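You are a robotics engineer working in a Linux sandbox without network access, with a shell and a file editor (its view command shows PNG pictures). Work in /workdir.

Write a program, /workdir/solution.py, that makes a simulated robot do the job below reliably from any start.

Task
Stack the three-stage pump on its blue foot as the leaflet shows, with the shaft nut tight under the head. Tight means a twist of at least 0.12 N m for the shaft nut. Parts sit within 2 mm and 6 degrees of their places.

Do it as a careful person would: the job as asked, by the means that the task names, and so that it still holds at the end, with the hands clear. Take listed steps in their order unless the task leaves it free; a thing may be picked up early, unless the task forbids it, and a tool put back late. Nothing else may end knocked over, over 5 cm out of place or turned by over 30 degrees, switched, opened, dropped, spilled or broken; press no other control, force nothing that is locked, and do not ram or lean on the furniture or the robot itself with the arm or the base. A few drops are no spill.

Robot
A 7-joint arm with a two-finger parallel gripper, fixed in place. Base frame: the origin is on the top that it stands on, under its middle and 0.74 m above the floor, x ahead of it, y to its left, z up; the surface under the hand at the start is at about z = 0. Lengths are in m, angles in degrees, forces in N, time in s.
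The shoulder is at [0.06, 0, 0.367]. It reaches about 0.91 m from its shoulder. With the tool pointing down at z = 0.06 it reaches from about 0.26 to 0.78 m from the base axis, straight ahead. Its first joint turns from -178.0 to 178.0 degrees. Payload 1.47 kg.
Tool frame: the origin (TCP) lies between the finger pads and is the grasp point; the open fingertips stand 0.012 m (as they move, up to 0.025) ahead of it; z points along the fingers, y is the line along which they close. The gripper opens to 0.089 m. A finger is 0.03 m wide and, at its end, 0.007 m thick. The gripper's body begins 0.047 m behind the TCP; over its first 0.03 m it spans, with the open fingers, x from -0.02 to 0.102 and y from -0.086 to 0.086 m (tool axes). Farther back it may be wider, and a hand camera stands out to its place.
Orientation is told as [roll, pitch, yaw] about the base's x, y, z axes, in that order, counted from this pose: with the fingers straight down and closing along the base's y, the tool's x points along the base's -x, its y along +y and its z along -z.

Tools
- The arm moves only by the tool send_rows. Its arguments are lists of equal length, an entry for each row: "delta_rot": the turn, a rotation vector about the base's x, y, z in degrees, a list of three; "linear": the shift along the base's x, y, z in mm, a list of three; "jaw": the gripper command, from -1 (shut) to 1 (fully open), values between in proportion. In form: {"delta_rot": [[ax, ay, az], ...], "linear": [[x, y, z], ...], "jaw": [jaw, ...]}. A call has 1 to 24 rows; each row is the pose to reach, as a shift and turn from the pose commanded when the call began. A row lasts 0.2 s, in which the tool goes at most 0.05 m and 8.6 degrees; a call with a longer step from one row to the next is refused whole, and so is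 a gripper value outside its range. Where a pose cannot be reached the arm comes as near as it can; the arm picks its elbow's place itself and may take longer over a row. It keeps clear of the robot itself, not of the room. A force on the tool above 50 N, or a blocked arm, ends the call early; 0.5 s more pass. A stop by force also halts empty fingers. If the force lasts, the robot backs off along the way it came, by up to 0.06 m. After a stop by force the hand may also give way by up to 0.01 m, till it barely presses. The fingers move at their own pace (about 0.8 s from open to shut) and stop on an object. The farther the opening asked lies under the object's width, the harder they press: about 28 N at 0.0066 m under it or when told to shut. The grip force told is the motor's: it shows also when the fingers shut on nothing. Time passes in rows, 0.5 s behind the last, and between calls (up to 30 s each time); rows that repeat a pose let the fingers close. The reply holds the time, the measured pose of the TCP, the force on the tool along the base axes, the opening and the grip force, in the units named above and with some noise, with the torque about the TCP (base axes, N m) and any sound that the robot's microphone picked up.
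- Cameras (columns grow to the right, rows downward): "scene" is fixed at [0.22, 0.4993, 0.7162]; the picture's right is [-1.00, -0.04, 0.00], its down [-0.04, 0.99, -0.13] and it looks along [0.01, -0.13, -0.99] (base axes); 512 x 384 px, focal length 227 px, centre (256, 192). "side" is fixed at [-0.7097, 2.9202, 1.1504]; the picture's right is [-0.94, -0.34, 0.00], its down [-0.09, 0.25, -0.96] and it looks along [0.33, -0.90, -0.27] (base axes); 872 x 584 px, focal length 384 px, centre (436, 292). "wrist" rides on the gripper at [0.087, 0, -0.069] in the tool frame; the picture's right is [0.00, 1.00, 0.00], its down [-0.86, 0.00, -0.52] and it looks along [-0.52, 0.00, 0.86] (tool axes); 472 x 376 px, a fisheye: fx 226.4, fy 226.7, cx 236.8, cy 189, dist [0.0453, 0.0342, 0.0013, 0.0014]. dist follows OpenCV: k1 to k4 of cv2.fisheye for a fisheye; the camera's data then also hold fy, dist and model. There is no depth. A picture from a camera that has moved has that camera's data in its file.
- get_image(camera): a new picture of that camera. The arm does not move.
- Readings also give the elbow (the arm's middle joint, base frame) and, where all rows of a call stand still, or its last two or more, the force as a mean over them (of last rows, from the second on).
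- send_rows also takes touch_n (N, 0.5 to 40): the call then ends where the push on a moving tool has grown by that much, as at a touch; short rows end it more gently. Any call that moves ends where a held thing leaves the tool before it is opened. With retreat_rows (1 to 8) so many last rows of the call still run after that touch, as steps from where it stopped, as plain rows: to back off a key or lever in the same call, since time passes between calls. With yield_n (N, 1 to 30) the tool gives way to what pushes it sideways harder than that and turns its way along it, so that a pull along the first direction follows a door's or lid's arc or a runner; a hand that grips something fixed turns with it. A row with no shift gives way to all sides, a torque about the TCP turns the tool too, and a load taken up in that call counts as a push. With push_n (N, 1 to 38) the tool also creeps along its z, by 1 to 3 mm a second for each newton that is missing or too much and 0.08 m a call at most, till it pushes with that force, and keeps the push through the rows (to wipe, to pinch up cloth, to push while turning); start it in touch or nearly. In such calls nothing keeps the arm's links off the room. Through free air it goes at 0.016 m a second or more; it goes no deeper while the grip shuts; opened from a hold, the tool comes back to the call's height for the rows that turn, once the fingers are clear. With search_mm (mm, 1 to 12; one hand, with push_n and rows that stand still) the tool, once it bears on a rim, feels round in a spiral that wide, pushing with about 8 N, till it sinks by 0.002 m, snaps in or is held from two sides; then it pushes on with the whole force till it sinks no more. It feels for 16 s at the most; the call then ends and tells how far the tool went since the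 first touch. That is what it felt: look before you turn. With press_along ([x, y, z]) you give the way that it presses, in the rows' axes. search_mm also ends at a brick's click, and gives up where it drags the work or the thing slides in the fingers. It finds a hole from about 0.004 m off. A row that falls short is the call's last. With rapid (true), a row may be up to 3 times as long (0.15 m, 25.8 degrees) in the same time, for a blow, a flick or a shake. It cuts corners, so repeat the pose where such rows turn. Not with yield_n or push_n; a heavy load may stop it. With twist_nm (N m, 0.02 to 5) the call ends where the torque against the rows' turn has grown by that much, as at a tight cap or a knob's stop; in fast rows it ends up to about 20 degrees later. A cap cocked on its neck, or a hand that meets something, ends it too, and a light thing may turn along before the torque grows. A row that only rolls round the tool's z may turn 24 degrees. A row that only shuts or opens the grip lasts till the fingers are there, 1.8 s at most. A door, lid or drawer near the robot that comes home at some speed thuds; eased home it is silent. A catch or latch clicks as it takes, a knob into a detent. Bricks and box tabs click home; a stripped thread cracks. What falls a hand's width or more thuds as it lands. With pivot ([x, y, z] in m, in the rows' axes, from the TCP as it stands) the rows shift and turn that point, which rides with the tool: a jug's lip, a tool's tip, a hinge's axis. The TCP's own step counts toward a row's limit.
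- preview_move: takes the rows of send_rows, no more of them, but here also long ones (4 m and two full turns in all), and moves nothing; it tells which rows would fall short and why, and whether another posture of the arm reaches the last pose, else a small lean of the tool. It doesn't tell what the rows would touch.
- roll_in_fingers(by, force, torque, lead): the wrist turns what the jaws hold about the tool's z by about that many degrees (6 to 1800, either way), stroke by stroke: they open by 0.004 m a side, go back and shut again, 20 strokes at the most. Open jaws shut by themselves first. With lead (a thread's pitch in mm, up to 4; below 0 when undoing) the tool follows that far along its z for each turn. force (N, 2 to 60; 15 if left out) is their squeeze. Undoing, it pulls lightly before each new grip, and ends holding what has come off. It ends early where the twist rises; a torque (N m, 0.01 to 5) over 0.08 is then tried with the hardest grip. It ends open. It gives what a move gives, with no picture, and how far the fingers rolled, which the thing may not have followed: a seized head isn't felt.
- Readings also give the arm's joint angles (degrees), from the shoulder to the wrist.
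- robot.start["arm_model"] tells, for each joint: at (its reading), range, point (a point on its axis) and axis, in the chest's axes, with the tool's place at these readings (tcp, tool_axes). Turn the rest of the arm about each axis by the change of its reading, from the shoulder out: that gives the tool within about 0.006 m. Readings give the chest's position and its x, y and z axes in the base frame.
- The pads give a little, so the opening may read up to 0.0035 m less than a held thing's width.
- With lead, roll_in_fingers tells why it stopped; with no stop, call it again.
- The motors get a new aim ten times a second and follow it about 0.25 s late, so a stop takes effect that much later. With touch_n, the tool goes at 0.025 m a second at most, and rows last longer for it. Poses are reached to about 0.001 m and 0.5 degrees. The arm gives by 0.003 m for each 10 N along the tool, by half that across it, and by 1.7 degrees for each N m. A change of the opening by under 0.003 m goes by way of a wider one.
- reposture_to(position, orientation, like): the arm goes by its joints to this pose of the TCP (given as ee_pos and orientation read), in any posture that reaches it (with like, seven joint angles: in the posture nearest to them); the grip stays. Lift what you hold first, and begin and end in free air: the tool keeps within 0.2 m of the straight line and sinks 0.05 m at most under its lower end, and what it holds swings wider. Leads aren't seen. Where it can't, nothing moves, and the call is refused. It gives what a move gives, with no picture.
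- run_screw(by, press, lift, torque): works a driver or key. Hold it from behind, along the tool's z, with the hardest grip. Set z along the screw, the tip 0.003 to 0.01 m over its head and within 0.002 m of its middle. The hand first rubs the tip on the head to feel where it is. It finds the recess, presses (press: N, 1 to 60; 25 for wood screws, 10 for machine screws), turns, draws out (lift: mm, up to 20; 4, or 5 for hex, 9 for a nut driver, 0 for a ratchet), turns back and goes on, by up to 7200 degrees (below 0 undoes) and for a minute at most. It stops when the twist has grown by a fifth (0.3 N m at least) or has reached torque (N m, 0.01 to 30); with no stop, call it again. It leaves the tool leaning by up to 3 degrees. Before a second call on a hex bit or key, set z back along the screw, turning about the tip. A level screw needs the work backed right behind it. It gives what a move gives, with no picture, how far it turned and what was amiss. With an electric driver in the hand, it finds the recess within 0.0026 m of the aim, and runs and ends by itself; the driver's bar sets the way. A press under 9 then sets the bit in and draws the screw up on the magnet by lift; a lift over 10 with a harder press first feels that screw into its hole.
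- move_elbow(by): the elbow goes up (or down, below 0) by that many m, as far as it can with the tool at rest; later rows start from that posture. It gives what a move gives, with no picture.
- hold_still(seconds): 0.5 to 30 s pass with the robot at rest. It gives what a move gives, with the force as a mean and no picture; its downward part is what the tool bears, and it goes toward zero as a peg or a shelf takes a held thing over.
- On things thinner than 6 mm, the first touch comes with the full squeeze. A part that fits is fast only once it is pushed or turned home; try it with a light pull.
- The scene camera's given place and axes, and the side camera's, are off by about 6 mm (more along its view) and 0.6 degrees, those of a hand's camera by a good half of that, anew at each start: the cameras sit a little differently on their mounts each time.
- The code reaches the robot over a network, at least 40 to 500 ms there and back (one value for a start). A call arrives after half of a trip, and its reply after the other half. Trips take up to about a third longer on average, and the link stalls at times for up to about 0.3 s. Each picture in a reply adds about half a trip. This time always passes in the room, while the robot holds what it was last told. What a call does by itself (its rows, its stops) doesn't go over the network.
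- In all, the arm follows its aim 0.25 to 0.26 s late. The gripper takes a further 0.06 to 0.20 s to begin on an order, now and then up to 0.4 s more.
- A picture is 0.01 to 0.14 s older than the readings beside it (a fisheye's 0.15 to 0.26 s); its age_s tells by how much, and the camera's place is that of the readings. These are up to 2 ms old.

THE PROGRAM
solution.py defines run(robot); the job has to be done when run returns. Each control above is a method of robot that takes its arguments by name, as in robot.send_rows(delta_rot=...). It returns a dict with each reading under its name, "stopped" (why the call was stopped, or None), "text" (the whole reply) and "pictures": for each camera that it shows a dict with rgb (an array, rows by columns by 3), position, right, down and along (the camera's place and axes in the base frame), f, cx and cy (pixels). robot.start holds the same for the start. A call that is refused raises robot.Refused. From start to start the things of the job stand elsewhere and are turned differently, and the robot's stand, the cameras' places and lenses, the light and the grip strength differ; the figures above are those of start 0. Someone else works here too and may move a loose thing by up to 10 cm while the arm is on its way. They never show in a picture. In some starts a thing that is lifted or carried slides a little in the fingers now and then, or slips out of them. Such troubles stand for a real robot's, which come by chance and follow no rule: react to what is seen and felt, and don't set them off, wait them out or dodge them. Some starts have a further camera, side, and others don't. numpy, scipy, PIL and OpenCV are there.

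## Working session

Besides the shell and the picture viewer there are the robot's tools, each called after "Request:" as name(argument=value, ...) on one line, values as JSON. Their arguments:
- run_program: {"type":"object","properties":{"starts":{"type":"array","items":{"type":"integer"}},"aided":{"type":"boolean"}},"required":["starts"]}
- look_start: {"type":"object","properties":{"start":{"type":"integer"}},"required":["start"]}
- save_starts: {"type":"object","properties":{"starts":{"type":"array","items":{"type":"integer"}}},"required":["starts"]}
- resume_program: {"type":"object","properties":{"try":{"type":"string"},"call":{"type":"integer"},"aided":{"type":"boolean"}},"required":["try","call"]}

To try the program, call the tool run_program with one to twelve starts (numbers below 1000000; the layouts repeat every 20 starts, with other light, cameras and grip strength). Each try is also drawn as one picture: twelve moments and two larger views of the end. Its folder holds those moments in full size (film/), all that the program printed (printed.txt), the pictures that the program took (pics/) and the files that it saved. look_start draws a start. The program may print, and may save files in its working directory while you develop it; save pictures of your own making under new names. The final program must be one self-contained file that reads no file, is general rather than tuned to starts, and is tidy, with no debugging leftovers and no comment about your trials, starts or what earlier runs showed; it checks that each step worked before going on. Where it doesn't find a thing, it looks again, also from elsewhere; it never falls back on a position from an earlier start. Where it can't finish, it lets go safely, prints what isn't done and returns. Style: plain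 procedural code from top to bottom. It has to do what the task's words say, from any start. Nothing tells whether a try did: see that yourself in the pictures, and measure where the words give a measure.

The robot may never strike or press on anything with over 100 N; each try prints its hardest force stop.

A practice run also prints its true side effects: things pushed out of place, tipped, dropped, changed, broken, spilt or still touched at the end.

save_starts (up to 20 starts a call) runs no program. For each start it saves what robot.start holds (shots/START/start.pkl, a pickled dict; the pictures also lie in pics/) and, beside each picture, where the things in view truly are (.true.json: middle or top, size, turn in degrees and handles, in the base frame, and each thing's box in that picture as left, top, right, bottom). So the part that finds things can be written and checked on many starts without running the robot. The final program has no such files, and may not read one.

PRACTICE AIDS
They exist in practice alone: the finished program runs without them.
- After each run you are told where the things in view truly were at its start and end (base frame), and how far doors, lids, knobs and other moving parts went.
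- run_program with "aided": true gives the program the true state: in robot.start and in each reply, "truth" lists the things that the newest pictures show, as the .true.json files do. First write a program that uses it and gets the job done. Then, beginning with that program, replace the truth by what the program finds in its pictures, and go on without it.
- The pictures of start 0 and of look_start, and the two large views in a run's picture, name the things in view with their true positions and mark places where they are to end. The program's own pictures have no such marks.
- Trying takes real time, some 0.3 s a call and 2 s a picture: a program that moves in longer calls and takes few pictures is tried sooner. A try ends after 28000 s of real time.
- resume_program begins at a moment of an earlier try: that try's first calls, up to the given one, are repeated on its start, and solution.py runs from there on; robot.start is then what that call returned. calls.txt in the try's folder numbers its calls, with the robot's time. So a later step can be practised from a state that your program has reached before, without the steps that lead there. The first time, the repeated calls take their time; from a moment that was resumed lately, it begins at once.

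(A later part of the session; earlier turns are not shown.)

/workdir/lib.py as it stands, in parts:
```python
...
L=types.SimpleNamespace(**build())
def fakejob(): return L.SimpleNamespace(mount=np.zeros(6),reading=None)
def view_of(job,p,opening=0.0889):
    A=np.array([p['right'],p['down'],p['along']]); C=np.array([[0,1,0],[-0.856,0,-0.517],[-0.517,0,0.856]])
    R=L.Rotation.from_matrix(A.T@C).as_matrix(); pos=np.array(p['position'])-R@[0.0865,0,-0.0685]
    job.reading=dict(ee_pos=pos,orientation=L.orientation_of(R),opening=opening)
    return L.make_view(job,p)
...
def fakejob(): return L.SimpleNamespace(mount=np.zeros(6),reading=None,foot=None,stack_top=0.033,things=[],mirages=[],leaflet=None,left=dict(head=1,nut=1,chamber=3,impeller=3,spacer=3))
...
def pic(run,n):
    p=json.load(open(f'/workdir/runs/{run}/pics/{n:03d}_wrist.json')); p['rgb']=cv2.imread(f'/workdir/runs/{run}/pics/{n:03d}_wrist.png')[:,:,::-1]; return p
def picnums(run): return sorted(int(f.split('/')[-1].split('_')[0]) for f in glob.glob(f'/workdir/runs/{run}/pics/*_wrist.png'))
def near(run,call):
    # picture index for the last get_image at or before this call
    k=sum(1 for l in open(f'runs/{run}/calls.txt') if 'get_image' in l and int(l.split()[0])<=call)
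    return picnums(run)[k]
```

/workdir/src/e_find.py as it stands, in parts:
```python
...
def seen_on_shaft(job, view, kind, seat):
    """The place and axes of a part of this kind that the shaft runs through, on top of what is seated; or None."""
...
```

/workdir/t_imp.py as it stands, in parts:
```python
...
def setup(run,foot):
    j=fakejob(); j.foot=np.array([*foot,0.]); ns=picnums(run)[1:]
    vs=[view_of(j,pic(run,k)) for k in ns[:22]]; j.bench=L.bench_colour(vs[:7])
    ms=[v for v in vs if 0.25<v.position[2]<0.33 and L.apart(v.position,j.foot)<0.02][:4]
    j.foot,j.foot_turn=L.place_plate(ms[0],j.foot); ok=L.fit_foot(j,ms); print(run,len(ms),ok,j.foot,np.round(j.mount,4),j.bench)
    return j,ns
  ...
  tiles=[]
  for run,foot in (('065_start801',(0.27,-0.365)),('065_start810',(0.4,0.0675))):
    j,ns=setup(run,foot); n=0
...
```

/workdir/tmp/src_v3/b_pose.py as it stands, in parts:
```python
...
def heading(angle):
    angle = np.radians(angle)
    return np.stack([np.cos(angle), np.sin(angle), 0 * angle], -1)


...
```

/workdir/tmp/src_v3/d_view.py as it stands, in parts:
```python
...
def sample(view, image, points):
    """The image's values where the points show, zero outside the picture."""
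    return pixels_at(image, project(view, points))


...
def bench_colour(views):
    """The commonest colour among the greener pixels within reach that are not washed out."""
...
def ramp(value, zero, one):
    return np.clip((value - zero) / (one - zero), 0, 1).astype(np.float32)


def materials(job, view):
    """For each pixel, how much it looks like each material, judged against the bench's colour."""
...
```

View /workdir/tmp/m.png

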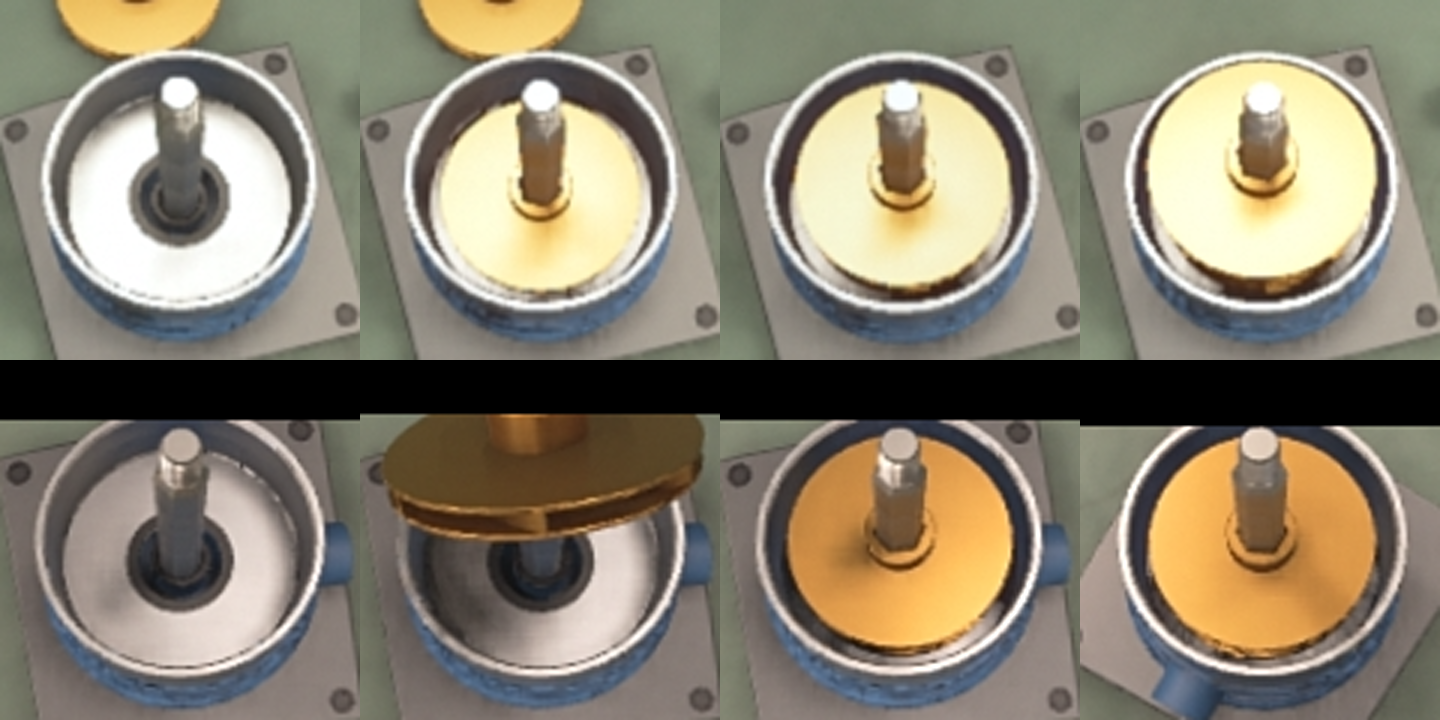

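```bash
cd /workdir && python3 - <<'E'
from t_imp import *
j,ns=setup('065_start801',(0.27,-0.365))
for k in (180,266,477,ns[ns.index(180)-2]):
    v=view_of(j,pic('065_start801',k),0.034)
    band=j.foot+L.UP*0.046+L.heading(np.arange(0,360,45))*0.027
    print(k,L.sample(v,v.lens['rgb'].astype(np.float32),band).round().astype(int).tolist()); print('   ',np.round(L.sample(v,v.colour,band)-j.bench,2).tolist())
for k in ns[ns.index(180)-8:ns.index(180)-1]:
    p=pic('065_start801',k); pos=np.array(p['position'])
    if abs(pos[2]-0.29)<0.012:
        v=view_of(j,p,0.034); band=j.foot+L.UP*0.037+L.heading(np.arange(0,360,45))*0.027
        print('chamber',k,L.sample(v,v.lens['rgb'].astype(np.float32),band).round().astype(int).tolist()); print('   ',np.round(L.sample(v,v.colour,band)-j.bench,2).tolist())
ns=picnums('065_start810'); i=ns.index(191); print(ns[i-3:i+4])
ims=[pic('065_start810',k)['rgb'] for k in ns[i-2:i+4]]
cv2.imwrite('tmp/m.png',np.vstack([np.hstack(ims[:3]),np.hstack(ims[3:])])[:,:,::-1])
E
awk '$1>=128 && $1<=165' runs/065_start810/calls.txt | cut -c1-60 | tr '\n' ';'
```

```text
065_start801 4 True [ 0.27031237 -0.36453017  0.        ] [ 1.000e-03 -1.000e-04 -1.100e-03 -3.880e-02  3.636e-01 -4.560e-02] [0.12125813 0.04783013 4.974797  ]
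180 [[102, 88, 67], [253, 250, 208], [254, 254, 216], [255, 248, 199], [255, 244, 187], [254, 245, 193], [255, 247, 198], [254, 246, 196]]
    [[-0.07000000029802322, 0.15000000596046448, -0.46000000834465027], [-0.03999999910593033, 0.05000000074505806, 0.5600000023841858], [-0.03999999910593033, 0.029999999329447746, 0.5799999833106995], [-0.029999999329447746, 0.07000000029802322, 0.550000011920929], [-0.009999999776482582, 0.10999999940395355, 0.5400000214576721], [-0.019999999552965164, 0.09000000357627869, 0.5400000214576721], [-0.029999999329447746, 0.07999999821186066, 0.550000011920929], [-0.029999999329447746, 0.07999999821186066, 0.550000011920929]]
266 [[107, 89, 68], [247, 243, 202], [247, 246, 211], [247, 242, 201], [248, 244, 205], [247, 243, 199], [247, 242, 200], [247, 239, 192]]
    [[-0.07999999821186066, 0.17000000178813934, -0.44999998807907104], [-0.03999999910593033, 0.05000000074505806, 0.5299999713897705], [-0.05000000074505806, 0.029999999329447746, 0.550000011920929], [-0.03999999910593033, 0.05000000074505806, 0.5299999713897705], [-0.03999999910593033, 0.05000000074505806, 0.5400000214576721], [-0.029999999329447746, 0.05999999865889549, 0.5299999713897705], [-0.03999999910593033, 0.05999999865889549, 0.5299999713897705], [-0.029999999329447746, 0.07999999821186066, 0.5199999809265137]]
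477 [[108, 94, 67], [255, 255, 217], [255, 255, 225], [255, 255, 223], [255, 255, 217], [255, 255, 215], [255, 255, 213], [255, 255, 206]]
    [[-0.029999999329447746, 0.18000000715255737, -0.4000000059604645], [-0.03999999910593033, 0.029999999329447746, 0.5799999833106995], [-0.05999999865889549, 0.009999999776482582, 0.5799999833106995], [-0.05999999865889549, 0.019999999552965164, 0.5799999833106995], [-0.03999999910593033, 0.029999999329447746, 0.5799999833106995], [-0.03999999910593033, 0.03999999910593033, 0.5799999833106995], [-0.029999999329447746, 0.03999999910593033, 0.5799999833106995], [-0.019999999552965164, 0.05999999865889549, 0.5799999833106995]]
153 [[86, 82, 79], [58, 69, 78], [125, 122, 115], [116, 112, 104], [146, 142, 133], [180, 175, 165], [173, 168, 156], [146, 141, 133]]
    [[-0.11999999731779099, -0.009999999776482582, -0.5199999809265137], [-0.10000000149011612, -0.1899999976158142, -0.6899999976158142], [-0.10000000149011612, -0.009999999776482582, -0.14000000059604645], [-0.10000000149011612, 0.009999999776482582, -0.25], [-0.10000000149011612, -0.0, 0.009999999776482582], [-0.10000000149011612, -0.009999999776482582, 0.20999999344348907], [-0.10000000149011612, 0.0, 0.17000000178813934], [-0.10999999940395355, 0.0, 0.0]]
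chamber 101 [[94, 102, 100], [106, 125, 148], [97, 115, 136], [106, 132, 160], [105, 129, 157], [109, 135, 163], [109, 133, 161], [108, 129, 153]]
    [[-0.07999999821186066, -0.07999999821186066, -0.3100000023841858], [-0.11999999731779099, -0.20999999344348907, -0.10999999940395355], [-0.11999999731779099, -0.20999999344348907, -0.20000000298023224], [-0.10999999940395355, -0.25, -0.05999999865889549], [-0.11999999731779099, -0.23999999463558197, -0.09000000357627869], [-0.10999999940395355, -0.23999999463558197, -0.03999999910593033], [-0.11999999731779099, -0.23999999463558197, -0.05999999865889549], [-0.10999999940395355, -0.2199999988079071, -0.07999999821186066]]
chamber 127 [[61, 56, 49], [62, 58, 51], [50, 47, 42], [70, 66, 61], [117, 112, 102], [78, 98, 119], [209, 205, 196], [215, 213, 205]]
    [[-0.10000000149011612, 0.05000000074505806, -0.8799999952316284], [-0.10000000149011612, 0.05000000074505806, -0.8500000238418579], [-0.10000000149011612, 0.029999999329447746, -1.0399999618530273], [-0.10999999940395355, 0.019999999552965164, -0.7300000190734863], [-0.10000000149011612, 0.019999999552965164, -0.2199999988079071], [-0.10999999940395355, -0.25, -0.3499999940395355], [-0.10999999940395355, -0.019999999552965164, 0.3700000047683716], [-0.10999999940395355, -0.029999999329447746, 0.4000000059604645]]
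chamber 145 [[100, 99, 86], [255, 255, 255], [255, 255, 255], [254, 255, 254], [254, 254, 252], [253, 254, 253], [253, 254, 253], [255, 255, 255]]
    [[-0.05999999865889549, 0.019999999552965164, -0.3400000035762787], [-0.11999999731779099, -0.05000000074505806, 0.5799999833106995], [-0.11999999731779099, -0.05000000074505806, 0.5799999833106995], [-0.11999999731779099, -0.05000000074505806, 0.5799999833106995], [-0.11999999731779099, -0.03999999910593033, 0.5799999833106995], [-0.11999999731779099, -0.05000000074505806, 0.5799999833106995], [-0.11999999731779099, -0.05000000074505806, 0.5799999833106995], [-0.11999999731779099, -0.05000000074505806, 0.5799999833106995]]
[158, 166, 181, 191, 196, 201, 212]
128 202.3 s send_rows;129 203.5 s hold_still;130 203.7 s get_image;131 204.1 s preview_move;132 207.2 s send_rows;133 212.3 s reposture_to;134 212.5 s preview_move;135 216.2 s send_rows;136 217.3 s hold_still;137 217.5 s get_image;138 218.9 s send_rows;139 219.8 s send_rows;140 222.0 s send_rows;141 222.8 s send_rows;142 223.7 s send_rows;143 225.3 s send_rows;144 226.8 s send_rows;145 227.0 s preview_move;146 228.5 s send_rows;147 230.1 s send_rows;148 231.8 s send_rows;149 232.6 s send_rows;150 233.7 s hold_still;151 233.9 s get_image;152 234.9 s send_rows;153 235.8 s send_rows;154 237.9 s send_rows;155 239.6 s send_rows;156 241.4 s send_rows;157 241.7 s preview_move;158 243.4 s send_rows;159 244.5 s hold_still;160 244.7 s get_image;161 245.0 s preview_move;162 247.4 s send_rows;163 248.5 s hold_still;164 248.7 s get_image;165 249.2 s preview_move;
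```

View /workdir/tmp/m.png

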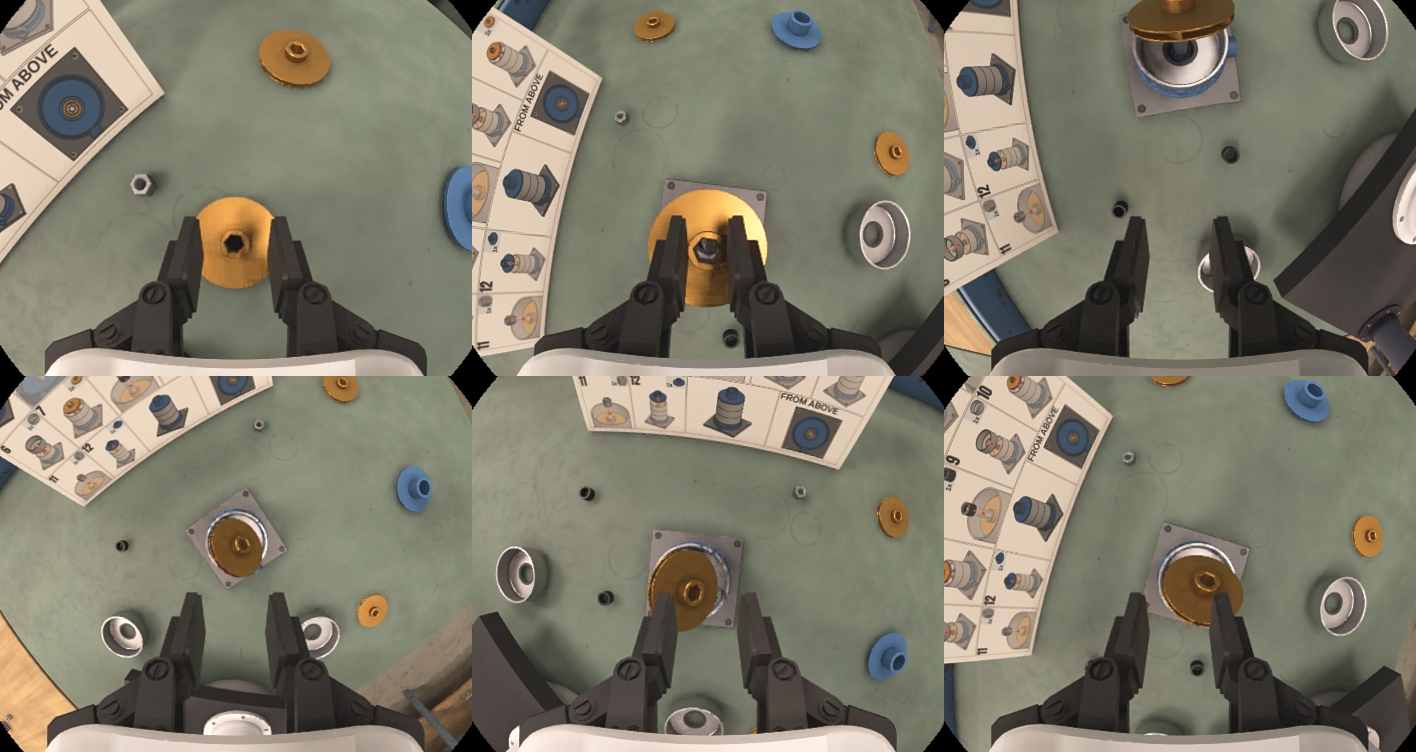

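```bash
cd /workdir && cat > t_br.py <<'E'
from lib import *
import re,os
from multiprocessing import Pool
def one(f):
    run=f.split('/')[1]; T=open(f).read(); out=[]
    m=re.search(r'measure_foot \[.*?s\] \((\[.*?\]), .*?(\[.*?\])',T)
    if not m or T.startswith('RESUME') or 'DROP' in T: return out
    j=fakejob(); j.foot=np.array(eval(m.group(1)))/1000; j.mount=np.array(eval(m.group(2)))/[1e3,1e3,1e3,1,1,1]; stage=0
    j.bench=L.bench_colour([view_of(j,pic(run,k)) for k in picnums(run)[1:8]])
    for l in T.split('\n'):
        if 'fit_part' in l and "'impeller'" in l: stage+=1
        k=re.search(r"seen_on_shaft.*\(True, '(chamber|impeller)', True",l)
        if k and stage<3:
            v=view_of(j,pic(run,near(run,int(l.split()[0][1:]))),0.034)
            band=j.foot+L.UP*(0.046+0.032*stage)+L.heading(np.arange(0,360,10))*0.0278
            green,warm,light=np.moveaxis(v.colour-j.bench,-1,0)
            old=L.materials(j,v)['brass']
            new=np.maximum(L.ramp(warm,0.1,0.2),L.ramp(v.lens['rgb'][...,1].astype(float),215,240)*L.ramp(v.colour[...,0],0.035,0.06))
            out.append((k.group(1),*[round(float(L.sample(v,x,band).mean()),2) for x in (old,new,np.maximum(old,new))],run,stage,np.round(j.bench,2).tolist()))
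    return out
if __name__=='__main__':
    R=sum(Pool(4).map(one,sorted(glob.glob('runs/0[3-6]*/log.txt'))),[])
    for kind,rev in (('impeller',False),('chamber',True)):
        S=[r for r in R if r[0]==kind]; print(kind,len(S))
        for c in (1,2): print('  by',c,[(r[1:4],r[4][4:],r[5]) for r in sorted(S,key=lambda r:r[c],reverse=rev)[:6]])
E
nproc; timeout 280 python3 t_br.py; python3 - <<'E'
from t_imp import *
j,ns=setup('065_start810',(0.4,0.0675))
for k in (191,196,201,212):
    v=view_of(j,pic('065_start810',k),0.034); r=L.seen_on_shaft(j,v,'impeller',0.039)
    sh=[round(float(L.sample(v,L.materials(j,v)['brass']*v.free,j.foot+L.UP*z+L.heading(np.arange(0,360,10))*0.024).sum()/L.sample(v,v.free,j.foot+L.UP*z+L.heading(np.arange(0,360,10))*0.024).sum().clip(6)),2) for z in (0.046,0.09,0.13)]
    print(k,np.round(v.position-j.foot,3),r is not None,np.round(j.dbg[:2],2),np.round((j.dbg[2]-j.foot)*1000,1),round(j.dbg[3],1),sh)
E
```

```text
2
impeller 164
  by 1 [((0.78, 0.76, 0.79), 'start416', 2), ((0.89, 0.89, 0.89), 'start413', 0), ((0.89, 0.89, 0.89), 'start415', 0), ((0.89, 0.89, 0.89), 'start415', 0), ((0.89, 0.89, 0.89), 'start426', 0), ((0.89, 0.89, 0.89), 'start428', 0)]
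  by 2 [((0.78, 0.76, 0.79), 'start416', 2), ((1.0, 0.78, 1.0), 'start416', 1), ((0.92, 0.87, 0.92), 'start416', 0), ((0.92, 0.87, 0.92), 'start421', 0), ((0.89, 0.89, 0.89), 'start413', 0), ((0.89, 0.89, 0.89), 'start415', 0)]
chamber 164
  by 1 [((0.0, 0.0, 0.0), 'start400', 0), ((0.0, 0.0, 0.0), 'start400', 1), ((0.0, 0.0, 0.0), 'start400', 2), ((0.0, 0.0, 0.0), 'start401', 0), ((0.0, 0.0, 0.0), 'start401', 1), ((0.0, 0.0, 0.0), 'start401', 2)]
  by 2 [((0.0, 0.0, 0.0), 'start400', 0), ((0.0, 0.0, 0.0), 'start400', 1), ((0.0, 0.0, 0.0), 'start400', 2), ((0.0, 0.0, 0.0), 'start401', 0), ((0.0, 0.0, 0.0), 'start401', 1), ((0.0, 0.0, 0.0), 'start401', 2)]
065_start810 4 True [0.39999628 0.06689933 0.        ] [ 0.0012  0.0004  0.0039 -0.0454  0.0612 -0.0086] [0.08832291 0.06527897 4.9089937 ]
191 [-0.041  0.056  0.288] False [0.24 0.55] [-0.000e+00  1.000e-01  1.262e+02] 1.8 [0.4, 0.58, 0.7]
196 [0.032 0.005 0.395] True [0.45 1.  ] [ 0.1 -0.3 94.7] 3.5 [1.0, 1.0, 1.0]
201 [0.033 0.007 0.325] True [0.33 1.  ] [ 0.   0.3 96. ] 1.3 [1.0, 1.0, 1.0]
212 [0.032 0.005 0.325] True [0.52 1.  ] [  0.2  -0.5 108.2] 5.7 [1.0, 1.0, 1.0]
```

```bash
cd /workdir; ls; wc -l src/*; cmp solution.py tmp/final_v3.py && echo same; diff -r src tmp/src_v3 && echo srcsame
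```

```text
__pycache__
anom.py
ba.py
brief.sh
build.sh
crop.py
dev.py
dev_drop.py
dev_extra.py
dev_extra_base.py
dev_resume.py
devlib.py
ed.py
lay.py
lib.py
mont.py
pics
prof.py
runs
sec.sh
shots
slips.py
solution.py
src
start0
sv.py
t_bench.py
t_br.py
t_cal.py
t_cal2.py
t_find.py
t_held.py
t_imp.py
t_light.py
t_lost.py
t_ly.py
t_plan.py
t_ring.py
t_sp.py
t_sv.py
t_sv2.py
t_x.py
tmp
   27 src/a_head.py
  180 src/b_pose.py
   33 src/c_hand.py
  114 src/d_view.py
  354 src/e_find.py
  143 src/f_room.py
  149 src/g_look.py
  225 src/h_pick.py
  338 src/i_put.py
   46 src/z_run.py
 1609 total
same
srcsame
```

```bash
cd /workdir; cat src/i_put.py
```

```text
# ---------------------------------------------------------------- carrying a part

def held_pose(job, held):
    """The middle of the held part's underside, and its axes, in the base frame."""
    position, axes = pose(job)
    return position + axes @ held.offset, axes @ held.axes


def held_height(job, held):
    return held_pose(job, held)[0][2]


def carrying_pose(held, place, direction):
    """The tool's pose, fingers towards direction, that holds the part upright with its underside at place."""
    up = held.axes[:, 2]
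    across = np.array([0.0, 1.0, 0.0]) - up * up[1]
    across /= np.linalg.norm(across)
    axes = np.array([heading(direction - 90), UP, np.cross(heading(direction - 90), UP)]).T @ np.array(
        [across, up, np.cross(across, up)])
    return place - axes @ held.offset, axes


def flats_off(job, held, direction):
    """How far the held part has to turn for its hexagon to match the shaft's, which has a corner at the port."""
    flat = carrying_pose(held, np.zeros(3), direction)[1] @ held.axes[:, 0]
    return wrap(job.port + 30 - bearing(flat), 60)


def check_held(job, held):
    """Measures how the part sits in the fingers now; tells whether it was recognised there."""
    view = take_view(job)
    place, axes, match = fit_pose(view, held.kind, *held_pose(job, held), 0.005, np.arange(-0.009, 0.005, 0.0015))
    job.dbg = match
    if match < 0.25 or not holds(job):
        return False
    if held.kind == "impeller":
        turn, match = find_flats(view, *HEXAGON[held.kind], place, axes)
        job.dbg = (job.dbg, match, turn)
        axes = axes @ rotation(UP * turn * (match > 0.3))
    position, tool = pose(job)
    held.offset, held.axes = tool.T @ (place - position), tool.T @ axes
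    return True


def low_route(job, held, direction, over, then):
    """A path that keeps the part just above the bench until it is beside the pump; or None."""
    away, width = held_pose(job, held)[0] - job.foot, GRIPS[held.kind].width
    distance = 0.095 + RADIUS[held.kind]
    if away[2] > 0.08 or np.hypot(*away[:2]) < distance + 0.02:
        return None
    for swerve in (0, -45, 45, -90, 90):
        beside = job.foot + heading(bearing(away) + swerve) * distance
        low, high = (to_polar(*carrying_pose(held, at_height(beside, z), direction)) for z in (0.055, CARRY_OVER))
        rest = through([low, high, over])
        if cramp(rest) < cramp(over) + 0.01 and path_gap(job, np.vstack([low, rest]), width, held) > 0.008:
            path = find_route(job, low, width, held, then=[high, over, *then], heights=(low[2],))
            if path is not None:
                return np.vstack([path, rest])
    return None


def plan_placing(job, held, seat):
    """A direction for the fingers in which the part goes down the shaft, and the path to above it."""
    az, now = azimuth(job.foot), polar_pose(job)[3]
    turns = np.arange(-120, 121, 15.0)
    if held.kind == "impeller":
        turns = wrap(flats_off(job, held, az) + 60 * np.arange(6))
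    width = GRIPS[held.kind].width
    ways = [(turn, *(to_polar(*carrying_pose(held, at_height(job.foot, z), az + turn)) for z in (CARRY_OVER, seat)))
            for turn in turns]
    for turn, over, down in sorted(ways, key=lambda way: abs(way[0]) + 0.3 * abs(way[0] - now) + 2000 * cramp(way[1])):
        hand = placed(hand_balls(width + 0.014), *from_polar(through([over, down], step=0.01)))
        behind_fingers = hand[hand[:, 3] > 0.01]
        if room_gap(job, hand) < 0.006 or (seat < 0.1 and shaft_gap(job, behind_fingers) < 0.003):
            continue
        spare = np.eye(6)[3] * (12 if held.kind == "impeller" else 4)
        then = [over + spare, over - spare, over, down, over]
        path = low_route(job, held, az + turn, over, then)
        if path is None:
            path = find_route(job, over, width, held, then, heights=(over[2], over[2] + 0.05, 0.3, 0.38))
        if path is not None:
            return az + turn, path
    return None, None


def lower(job, held, height, step, force):
    """Lowers the held part to height; tells whether it got there without bearing on anything."""
    return shift(job, UP * (height - held_height(job, held)), step=step, rest=1, touch_n=force)


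def lift_off_shaft(job, held):
    """Raises a held part that is round the shaft; tells whether it is clear of it."""
    place = held_pose(job, held)[0]
    if apart(place, job.foot) > 0.02 or place[2] > CARRY_OVER - 0.004:
        return True
    return shift(job, UP * (CARRY_OVER - place[2]), step=0.006, touch_n=20)


def let_go(job, held, clear_height):
    """Opens the fingers and rises until their tips are over clear_height."""
    set_opening(job, GRIPS[held.kind].opening - 0.002)
    rise = max(clear_height + 0.032 - pose(job)[0][2], 0.03)
    shift(job, UP * rise, step=0.008, touch_n=15)


def free_spots(job, kind):
    """Easily reached spots of bare bench with room for a part, the nearest and barest first."""
    here, spots = pose(job)[0], []
    pictures = [materials(job, view)["bench"] * view.free for view in job.overview]
    for spot in (SHOULDER + heading(az) * r for az in np.arange(-80, 111, 5) for r in (0.42, 0.47, 0.52, 0.57)):
        ball = np.array([[*spot[:2], 0.02, RADIUS[kind]]])
        if room_gap(job, ball) > 0.04 and pump_gap(job, ball) > 0.08:
            patch = flat_grid(spot, 0.06, 0.015).reshape(-1, 3)
            bare = np.max([sample(view, picture, patch) for view, picture in zip(job.overview, pictures)], 0).mean()
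            if bare > 0.8:
                spots.append((apart(spot, here) + 2 * (1 - bare), spot))
    return [spot for _, spot in sorted(spots, key=lambda entry: entry[0])]


def set_down(job, held):
    """Stands the held part on a free spot of the bench; tells whether it got there."""
    shape, taken = GRIPS[held.kind], []
    for spot in free_spots(job, held.kind):
        if any(apart(spot, other) < 0.1 for other in taken):
            continue
        for turn in (np.clip(polar_pose(job)[3], -45, 45), 0, 60, -60):
            over, down = (to_polar(*carrying_pose(held, at_height(spot, z), azimuth(spot) + turn)) for z in (0.05, 0.0))
            if path_gap(job, np.array([over, down]), shape.opening, held) < 0.008:
                continue
            path = find_route(job, over, shape.width, held, then=[down], heights=(over[2], 0.2, 0.3))
            if path is None:
                continue
            if follow(job, path):
                lower(job, held, -0.006, 0.003, 5)
            if not holds(job):
                return False
            if held_height(job, held) < 0.012:
                let_go(job, held, 0.055)
                job.target = loose_part(held.kind, spot)
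                job.things.append(job.target)
                return True
            back_off(job)
            if not holds(job):
                return False
            taken.append(spot)
            break
    raise GiveUp(f"there is no free spot for the {held.kind}")


# ---------------------------------------------------------------- putting a part on

def turn_held(job, held, angle):
    """Turns the held part about its own axis."""
    shift(job, np.zeros(3), UP * angle, pivot=(held_pose(job, held)[0] - pose(job)[0]).tolist())


def wriggle(job, held):
    """Moves the held part in small circles round the shaft under a light push, so that it finds its way down."""
    place, angles = held_pose(job, held)[0], 45.0 * np.arange(24)
    size = np.interp(np.arange(24), [0, 2, 14, 22], [0.4, 1, 1, 0])[:, None]
    reach = 0.002 if held.kind in SPIGOTED else 0.0012
    twist = 8.0 * (held.kind == "impeller") * np.sin(np.radians(angles[:, None] * 2 / 3))
    send(job, at_height(job.foot - place, 0.0) + size * reach * heading(angles), size * twist * UP,
         push_n=4, press_along=[0, 0, -1], pivot=(place - pose(job)[0]).tolist())


def slide_on(job, held, seat, direction):
    """Takes a spacer, chamber, impeller or the head down the shaft; tells whether it rests at its seat."""
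    spigoted = held.kind in SPIGOTED
    settle(job, *carrying_pose(held, at_height(job.foot, SHAFT_TOP + 0.006), direction))
    for height, step in [(0.108, 0.002)] * (not spigoted) + [(seat + 0.009, 0.004)]:
        for _ in range(3):
            if held_height(job, held) < height + 0.002 or lower(job, held, height, step, 7):
                break
            if not holds(job):
                return False
            wriggle(job, held)
        else:
            return False
    if spigoted:
        settle(job, *carrying_pose(held, at_height(job.foot, seat + 0.009), direction))
    lower(job, held, seat - 0.003, 0.0012, 4)
    if not holds(job):
        return False
    if not spigoted:
        return held_height(job, held) < seat + 0.007
    wriggle(job, held)
    if check_held(job, held):
        position, axes = pose(job)
        settle(job, position + at_height(job.foot - held_pose(job, held)[0], 0.0), axes, rounds=2)
    place, axes = held_pose(job, held)
    return holds(job) and place[2] < seat + 0.0025 and slope(axes) < 3.5


def start_nut(job, held, direction):
    """Lowers the nut onto the shaft; tells whether it has sunk over the tip to the thread's start."""
    settle(job, *carrying_pose(held, at_height(job.foot, SHAFT_TOP + 0.007), direction), rounds=4)
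    lower(job, held, SHAFT_TOP - 0.008, 0.0012, 4)
    for _ in range(2):
        if holds(job) and held_height(job, held) > SHAFT_TOP - 0.0022:
            wriggle(job, held)
    return holds(job) and held_height(job, held) <= SHAFT_TOP - 0.0022


def twist_borne(job, readings):
    return np.mean([job.robot.hold_still(seconds=0.5)["moment"][2] for _ in range(readings)])


def tighten(job):
    """Works the seated nut on with the hardest grip till it forces the fingers apart; returns the twist it bears."""
    width, twists = GRIPS["nut"].width, []
    set_opening(job, 0.0)
    for _ in range(18):
        if job.reading["opening"] > width + 0.0014 and twist_borne(job, 4) > 0.06:
            break
        if not shift(job, np.zeros(3), -UP * 5.0):
            return 0.0
    while job.reading["opening"] > width + 0.001 and len(twists) < (3 if max(twists, default=0) > TIGHT + 0.02 else 6):
        shift(job, np.zeros(3), UP * (job.reading["opening"] - width - 0.0008) / NUT_SPREAD)
        twists.append(twist_borne(job, 10))
        for _ in range(4):
            if shift(job, np.zeros(3), -UP * 4.0) and job.reading["opening"] > width + 0.0014:
                break
    job.dbg = twists + [job.reading["opening"] * 1000]
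    return max(twists, default=0.0)


def screw_down(job, held, seat):
    """Runs the nut down the thread from where it sits on the shaft; tells whether it ends tight."""
    for _ in range(8):
        job.reading = job.robot.roll_in_fingers(by=720, lead=THREAD_PITCH, torque=0.2)
        over_seat = held_height(job, held) - seat
        if not job.reading["stopped"]:
            if over_seat < -0.004:
                break
        elif over_seat > 0.004:
            job.reading = job.robot.roll_in_fingers(by=-360, lead=-THREAD_PITCH)
            break
        elif shift(job, UP * max(-over_seat, 0.0)):
            twist = tighten(job)
            if twist > 0.75 * TIGHT:
                if twist < TIGHT:
                    print(f"The nut is as tight as the grip allows, but its twist reads only {twist:.2f} N m.")
                return True
    return False


def put_on(job, held, seat):
    """Puts the held part on the shaft and lets go of it there; tells whether that felt right."""
    kind = held.kind
    for _ in range(3):
        if not holds(job):
            break
        if not lift_off_shaft(job, held):
            continue
        direction, path = plan_placing(job, held, seat)
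        if path is None or not follow(job, path):
            break
        if kind == "nut":
            return start_nut(job, held, direction) and screw_down(job, held, seat)
        if not check_held(job, held):
            break
        off = flats_off(job, held, direction) if kind == "impeller" else 0.0
        if abs(off) < 10 and slide_on(job, held, seat, direction + off):
            if kind == "impeller" and job.left[kind] == 1:
                turn_held(job, held, 5.0)  # within its play, against the way in which the nut drags it
            set_opening(job, GRIPS[kind].opening - 0.002)
            return True
    return False


def find_on_shaft(job, kind, seat):
    """Looks at the pump from aside; returns the place and axes of a part of this kind on top of it, or None."""
    usual = np.interp(radius(job.foot), [0.33, 0.55], [10, 35])
    for lean, height in ((usual, 0.29), (15, 0.33)):
        for turn in (np.clip(polar_pose(job)[3], -30, 30), 0, 45, -45, 65, -65, 90, -90):
            spot = job.foot - heading(azimuth(job.foot) + turn) * 0.07
            view = view_from(job, camera_over(job, spot, height, turn + azimuth(job.foot) - azimuth(spot), lean))
            if view is not None:
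                return seen_on_shaft(job, view, kind, seat)
        back_off(job)
        straighten(job)
    raise GiveUp("there is no way to look at the pump")


def is_seated(job, kind, seat, place, axes):
    if kind in SPIGOTED:
        return apart(place, job.foot) < 0.002 and place[2] < seat + 0.0018 and slope(axes) < 3
    return place[2] < seat + (0.003 if kind == "nut" else 0.009)


def regrip(job, kind, place):
    """Grips a part that is on the shaft but not seated; returns how it sits in the hand, or None."""
    thing = loose_part(kind, place)
    held = as_held(thing, *grip_pose(kind, place, 0.0, 0 if kind == "nut" else 40, kind == "chamber"))
    direction, path = plan_placing(job, held, place[2])
    job.jaw = jaw_for(GRIPS[kind].opening - 0.002)
    if path is None or not follow(job, path):
        return None
    settle(job, *carrying_pose(held, at_height(place, CARRY_OVER), direction))
    if lower(job, held, place[2], 0.004, 6) or held_height(job, held) < place[2] + 0.005:
        shut_on(job, thing)
    return held


def fit_part(job, kind, seat):
    """Gets one part onto its seat, taking it up again from wherever it ends until it is seen there."""
    on_shaft = None
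    for _ in range(16):
        straighten(job)
        held = pick(job, kind) if on_shaft is None else regrip(job, kind, on_shaft[0])
        if held is None:
            continue
        if kind == "nut" and on_shaft is not None:
            felt_right = holds(job) and screw_down(job, held, seat)
        elif held.askew or held.kind != kind or kind == "nut" and slope(-held.axes) > 4:
            felt_right = False
        else:
            felt_right = put_on(job, held, seat)
        on_shaft = None
        place = held_pose(job, held)[0]
        threaded = apart(place, job.foot) < 0.02 and place[2] < SHAFT_TOP - 0.0045
        if holds(job) and not threaded and lift_off_shaft(job, held) and set_down(job, held):
            continue
        place = held_pose(job, held)[0]
        let_go(job, held, CARRY_OVER if apart(place, job.foot) < 0.1 else 0.06)
        if apart(place, job.foot) < 0.1:
            on_shaft = find_on_shaft(job, kind, seat)
        if on_shaft is None:
            job.mirages = []
            look_near(job, held.kind, place)
            if apart(place, job.foot) < 0.15:
                look_round_pump(job, held.kind)
        elif is_seated(job, kind, seat, *on_shaft) and (felt_right or kind in ("spacer", "impeller")):
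            return
    raise GiveUp(f"the {kind} could not be put on")
```

```bash
cd /workdir; cat src/d_view.py
```

```text
# ---------------------------------------------------------------- pictures

def take_view(job):
    """Takes a picture once the hand has stood still for longer than a picture's age."""
    job.reading = job.robot.hold_still(seconds=0.5)
    return make_view(job, job.robot.get_image(camera="wrist")["pictures"]["wrist"])


def make_view(job, picture):
    """A hand camera picture with its place, its colours and the pixels that the hand leaves free."""
    rgb = picture["rgb"].astype(np.float32)
    log = np.log(rgb + 4)
    tone = cv2.GaussianBlur(np.sqrt(rgb + 10), (0, 0), 0.6)
    view = SimpleNamespace(
        lens=picture, told=(np.array(picture["position"]), np.array([picture[k] for k in ("right", "down", "along")])),
        tool=pose(job), opening=job.reading["opening"], materials=None,
        slopes=[cv2.Sobel(tone, -1, 1, 0) / 8, cv2.Sobel(tone, -1, 0, 1) / 8],
        colour=np.dstack([log[..., 1] - (log[..., 0] + log[..., 2]) / 2, (log[..., 0] - log[..., 2]) / 2, log[..., 1]]))
    mount_camera(view, job.mount)
    view.free = free_pixels(view, 0.001 if job.mount.any() else 0.006)
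    return view


def mount_camera(view, mount):
    """Corrects the camera's told place by its offset on the mount: a shift and a turn in its own axes."""
    position, axes = view.told
    view.position = position + mount[:3] @ axes
    view.axes = rotation(mount[3:]).T @ axes


def project(view, points):
    q = (points - view.position) @ view.axes.T
    off = np.hypot(q[..., 0], q[..., 1]) + 1e-12
    angle = np.arctan2(off, q[..., 2])
    scale = angle * np.polyval([*view.lens["dist"][::-1], 1.0], angle ** 2) / off
    return np.stack([view.lens["cx"] + view.lens["f"] * q[..., 0] * scale,
                     view.lens["cy"] + view.lens["fy"] * q[..., 1] * scale], -1)


def pixels_at(image, uv):
    flat = uv.astype(np.float32).reshape(-1, uv.shape[-2], 2)
    values = cv2.remap(image, flat[..., 0], flat[..., 1], cv2.INTER_LINEAR)
    return values.reshape(uv.shape[:-1] + image.shape[2:])


def sample(view, image, points):
    """The image's values where the points show, zero outside the picture."""
    return pixels_at(image, project(view, points))


def without_balls(view, mask, balls):
    """The mask with the pixels cleared that these balls hide."""
    mask = mask.copy()
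    for ball in balls:
        sight = ball[:3] - view.position
        if sight @ view.axes[2] > 0.2 * np.linalg.norm(sight):
            pixels = 1.1 * view.lens["f"] * ball[3] / np.linalg.norm(sight)
            cv2.circle(mask, project(view, ball[:3]).round().astype(int).tolist(), round(pixels), 0, -1)
    return mask


def free_pixels(view, margin):
    height, width = view.colour.shape[:2]
    free = np.zeros((height, width), np.float32)
    cv2.circle(free, (width // 2, height // 2), int(0.55 * width), 1, -1)
    free[int(0.82 * height):] = free[:2] = free[:, :2] = free[:, -2:] = 0
    return without_balls(view, free, placed(finger_balls(view.opening), *view.tool) + [0, 0, 0, margin])


def flat_grid(centre, half, pitch):
    steps = np.arange(-round(half / pitch), round(half / pitch) + 1) * pitch
    x, y = np.meshgrid(steps, steps, indexing="ij")
    return np.asarray(centre) + np.stack([x, y, 0 * x], -1)


def bench_colour(views):
    """The commonest colour among the greener pixels within reach that are not washed out."""
    grid = flat_grid(SHOULDER, 0.8, 0.01)
    seen = np.vstack([sample(v, v.colour, grid)[sample(v, v.free * (v.lens["rgb"].max(-1) < 245), grid) > 0.99]
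                      for v in views])
    colour = np.median(seen[seen[:, 0] > np.percentile(seen[:, 0], 75)], 0)
    for _ in range(4):
        colour = np.median(seen[np.linalg.norm(seen[:, :2] - colour[:2], axis=1) < 0.05], 0)
    return colour


def ramp(value, zero, one):
    return np.clip((value - zero) / (one - zero), 0, 1).astype(np.float32)


def materials(job, view):
    """For each pixel, how much it looks like each material, judged against the bench's colour."""
    if view.materials:
        return view.materials
    green, warm, light = np.moveaxis(view.colour - job.bench, -1, 0)
    greenish = ramp(green, -0.06, -0.035) * ramp(abs(warm), 0.09, 0.05)
    around = cv2.GaussianBlur(np.dstack([light * greenish, greenish]).astype(np.float32), (0, 0), 25)
    light = light - around[..., 0] / (around[..., 1] + 0.02)
    black = ramp(light, -0.3, -0.65)
    bench = greenish * (1 - black) * ramp(light, 0.45, 0.3)
    blue = ramp(warm, -0.1, -0.2)
    brass = np.maximum(ramp(warm, 0.1, 0.2), ramp(light, 0.35, 0.5) * ramp(green, -0.05, -0.03))
    grey = (1 - bench) * (1 - blue) * (1 - brass) * ramp(light, -1.1, -0.7)
    view.materials = dict(bench=bench, black=black * (1 - blue), blue=blue, brass=brass, grey=grey,
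                          steel=grey * ramp(light, -0.4, -0.1))
    return view.materials


def band_kernel(inner, outer, pitch):
    distance = np.linalg.norm(flat_grid(np.zeros(3), outer + pitch, pitch), axis=-1)
    band = ramp(distance, inner - pitch / 2, inner + pitch / 2) * ramp(distance, outer + pitch / 2, outer - pitch / 2)
    return band / band.sum()
```

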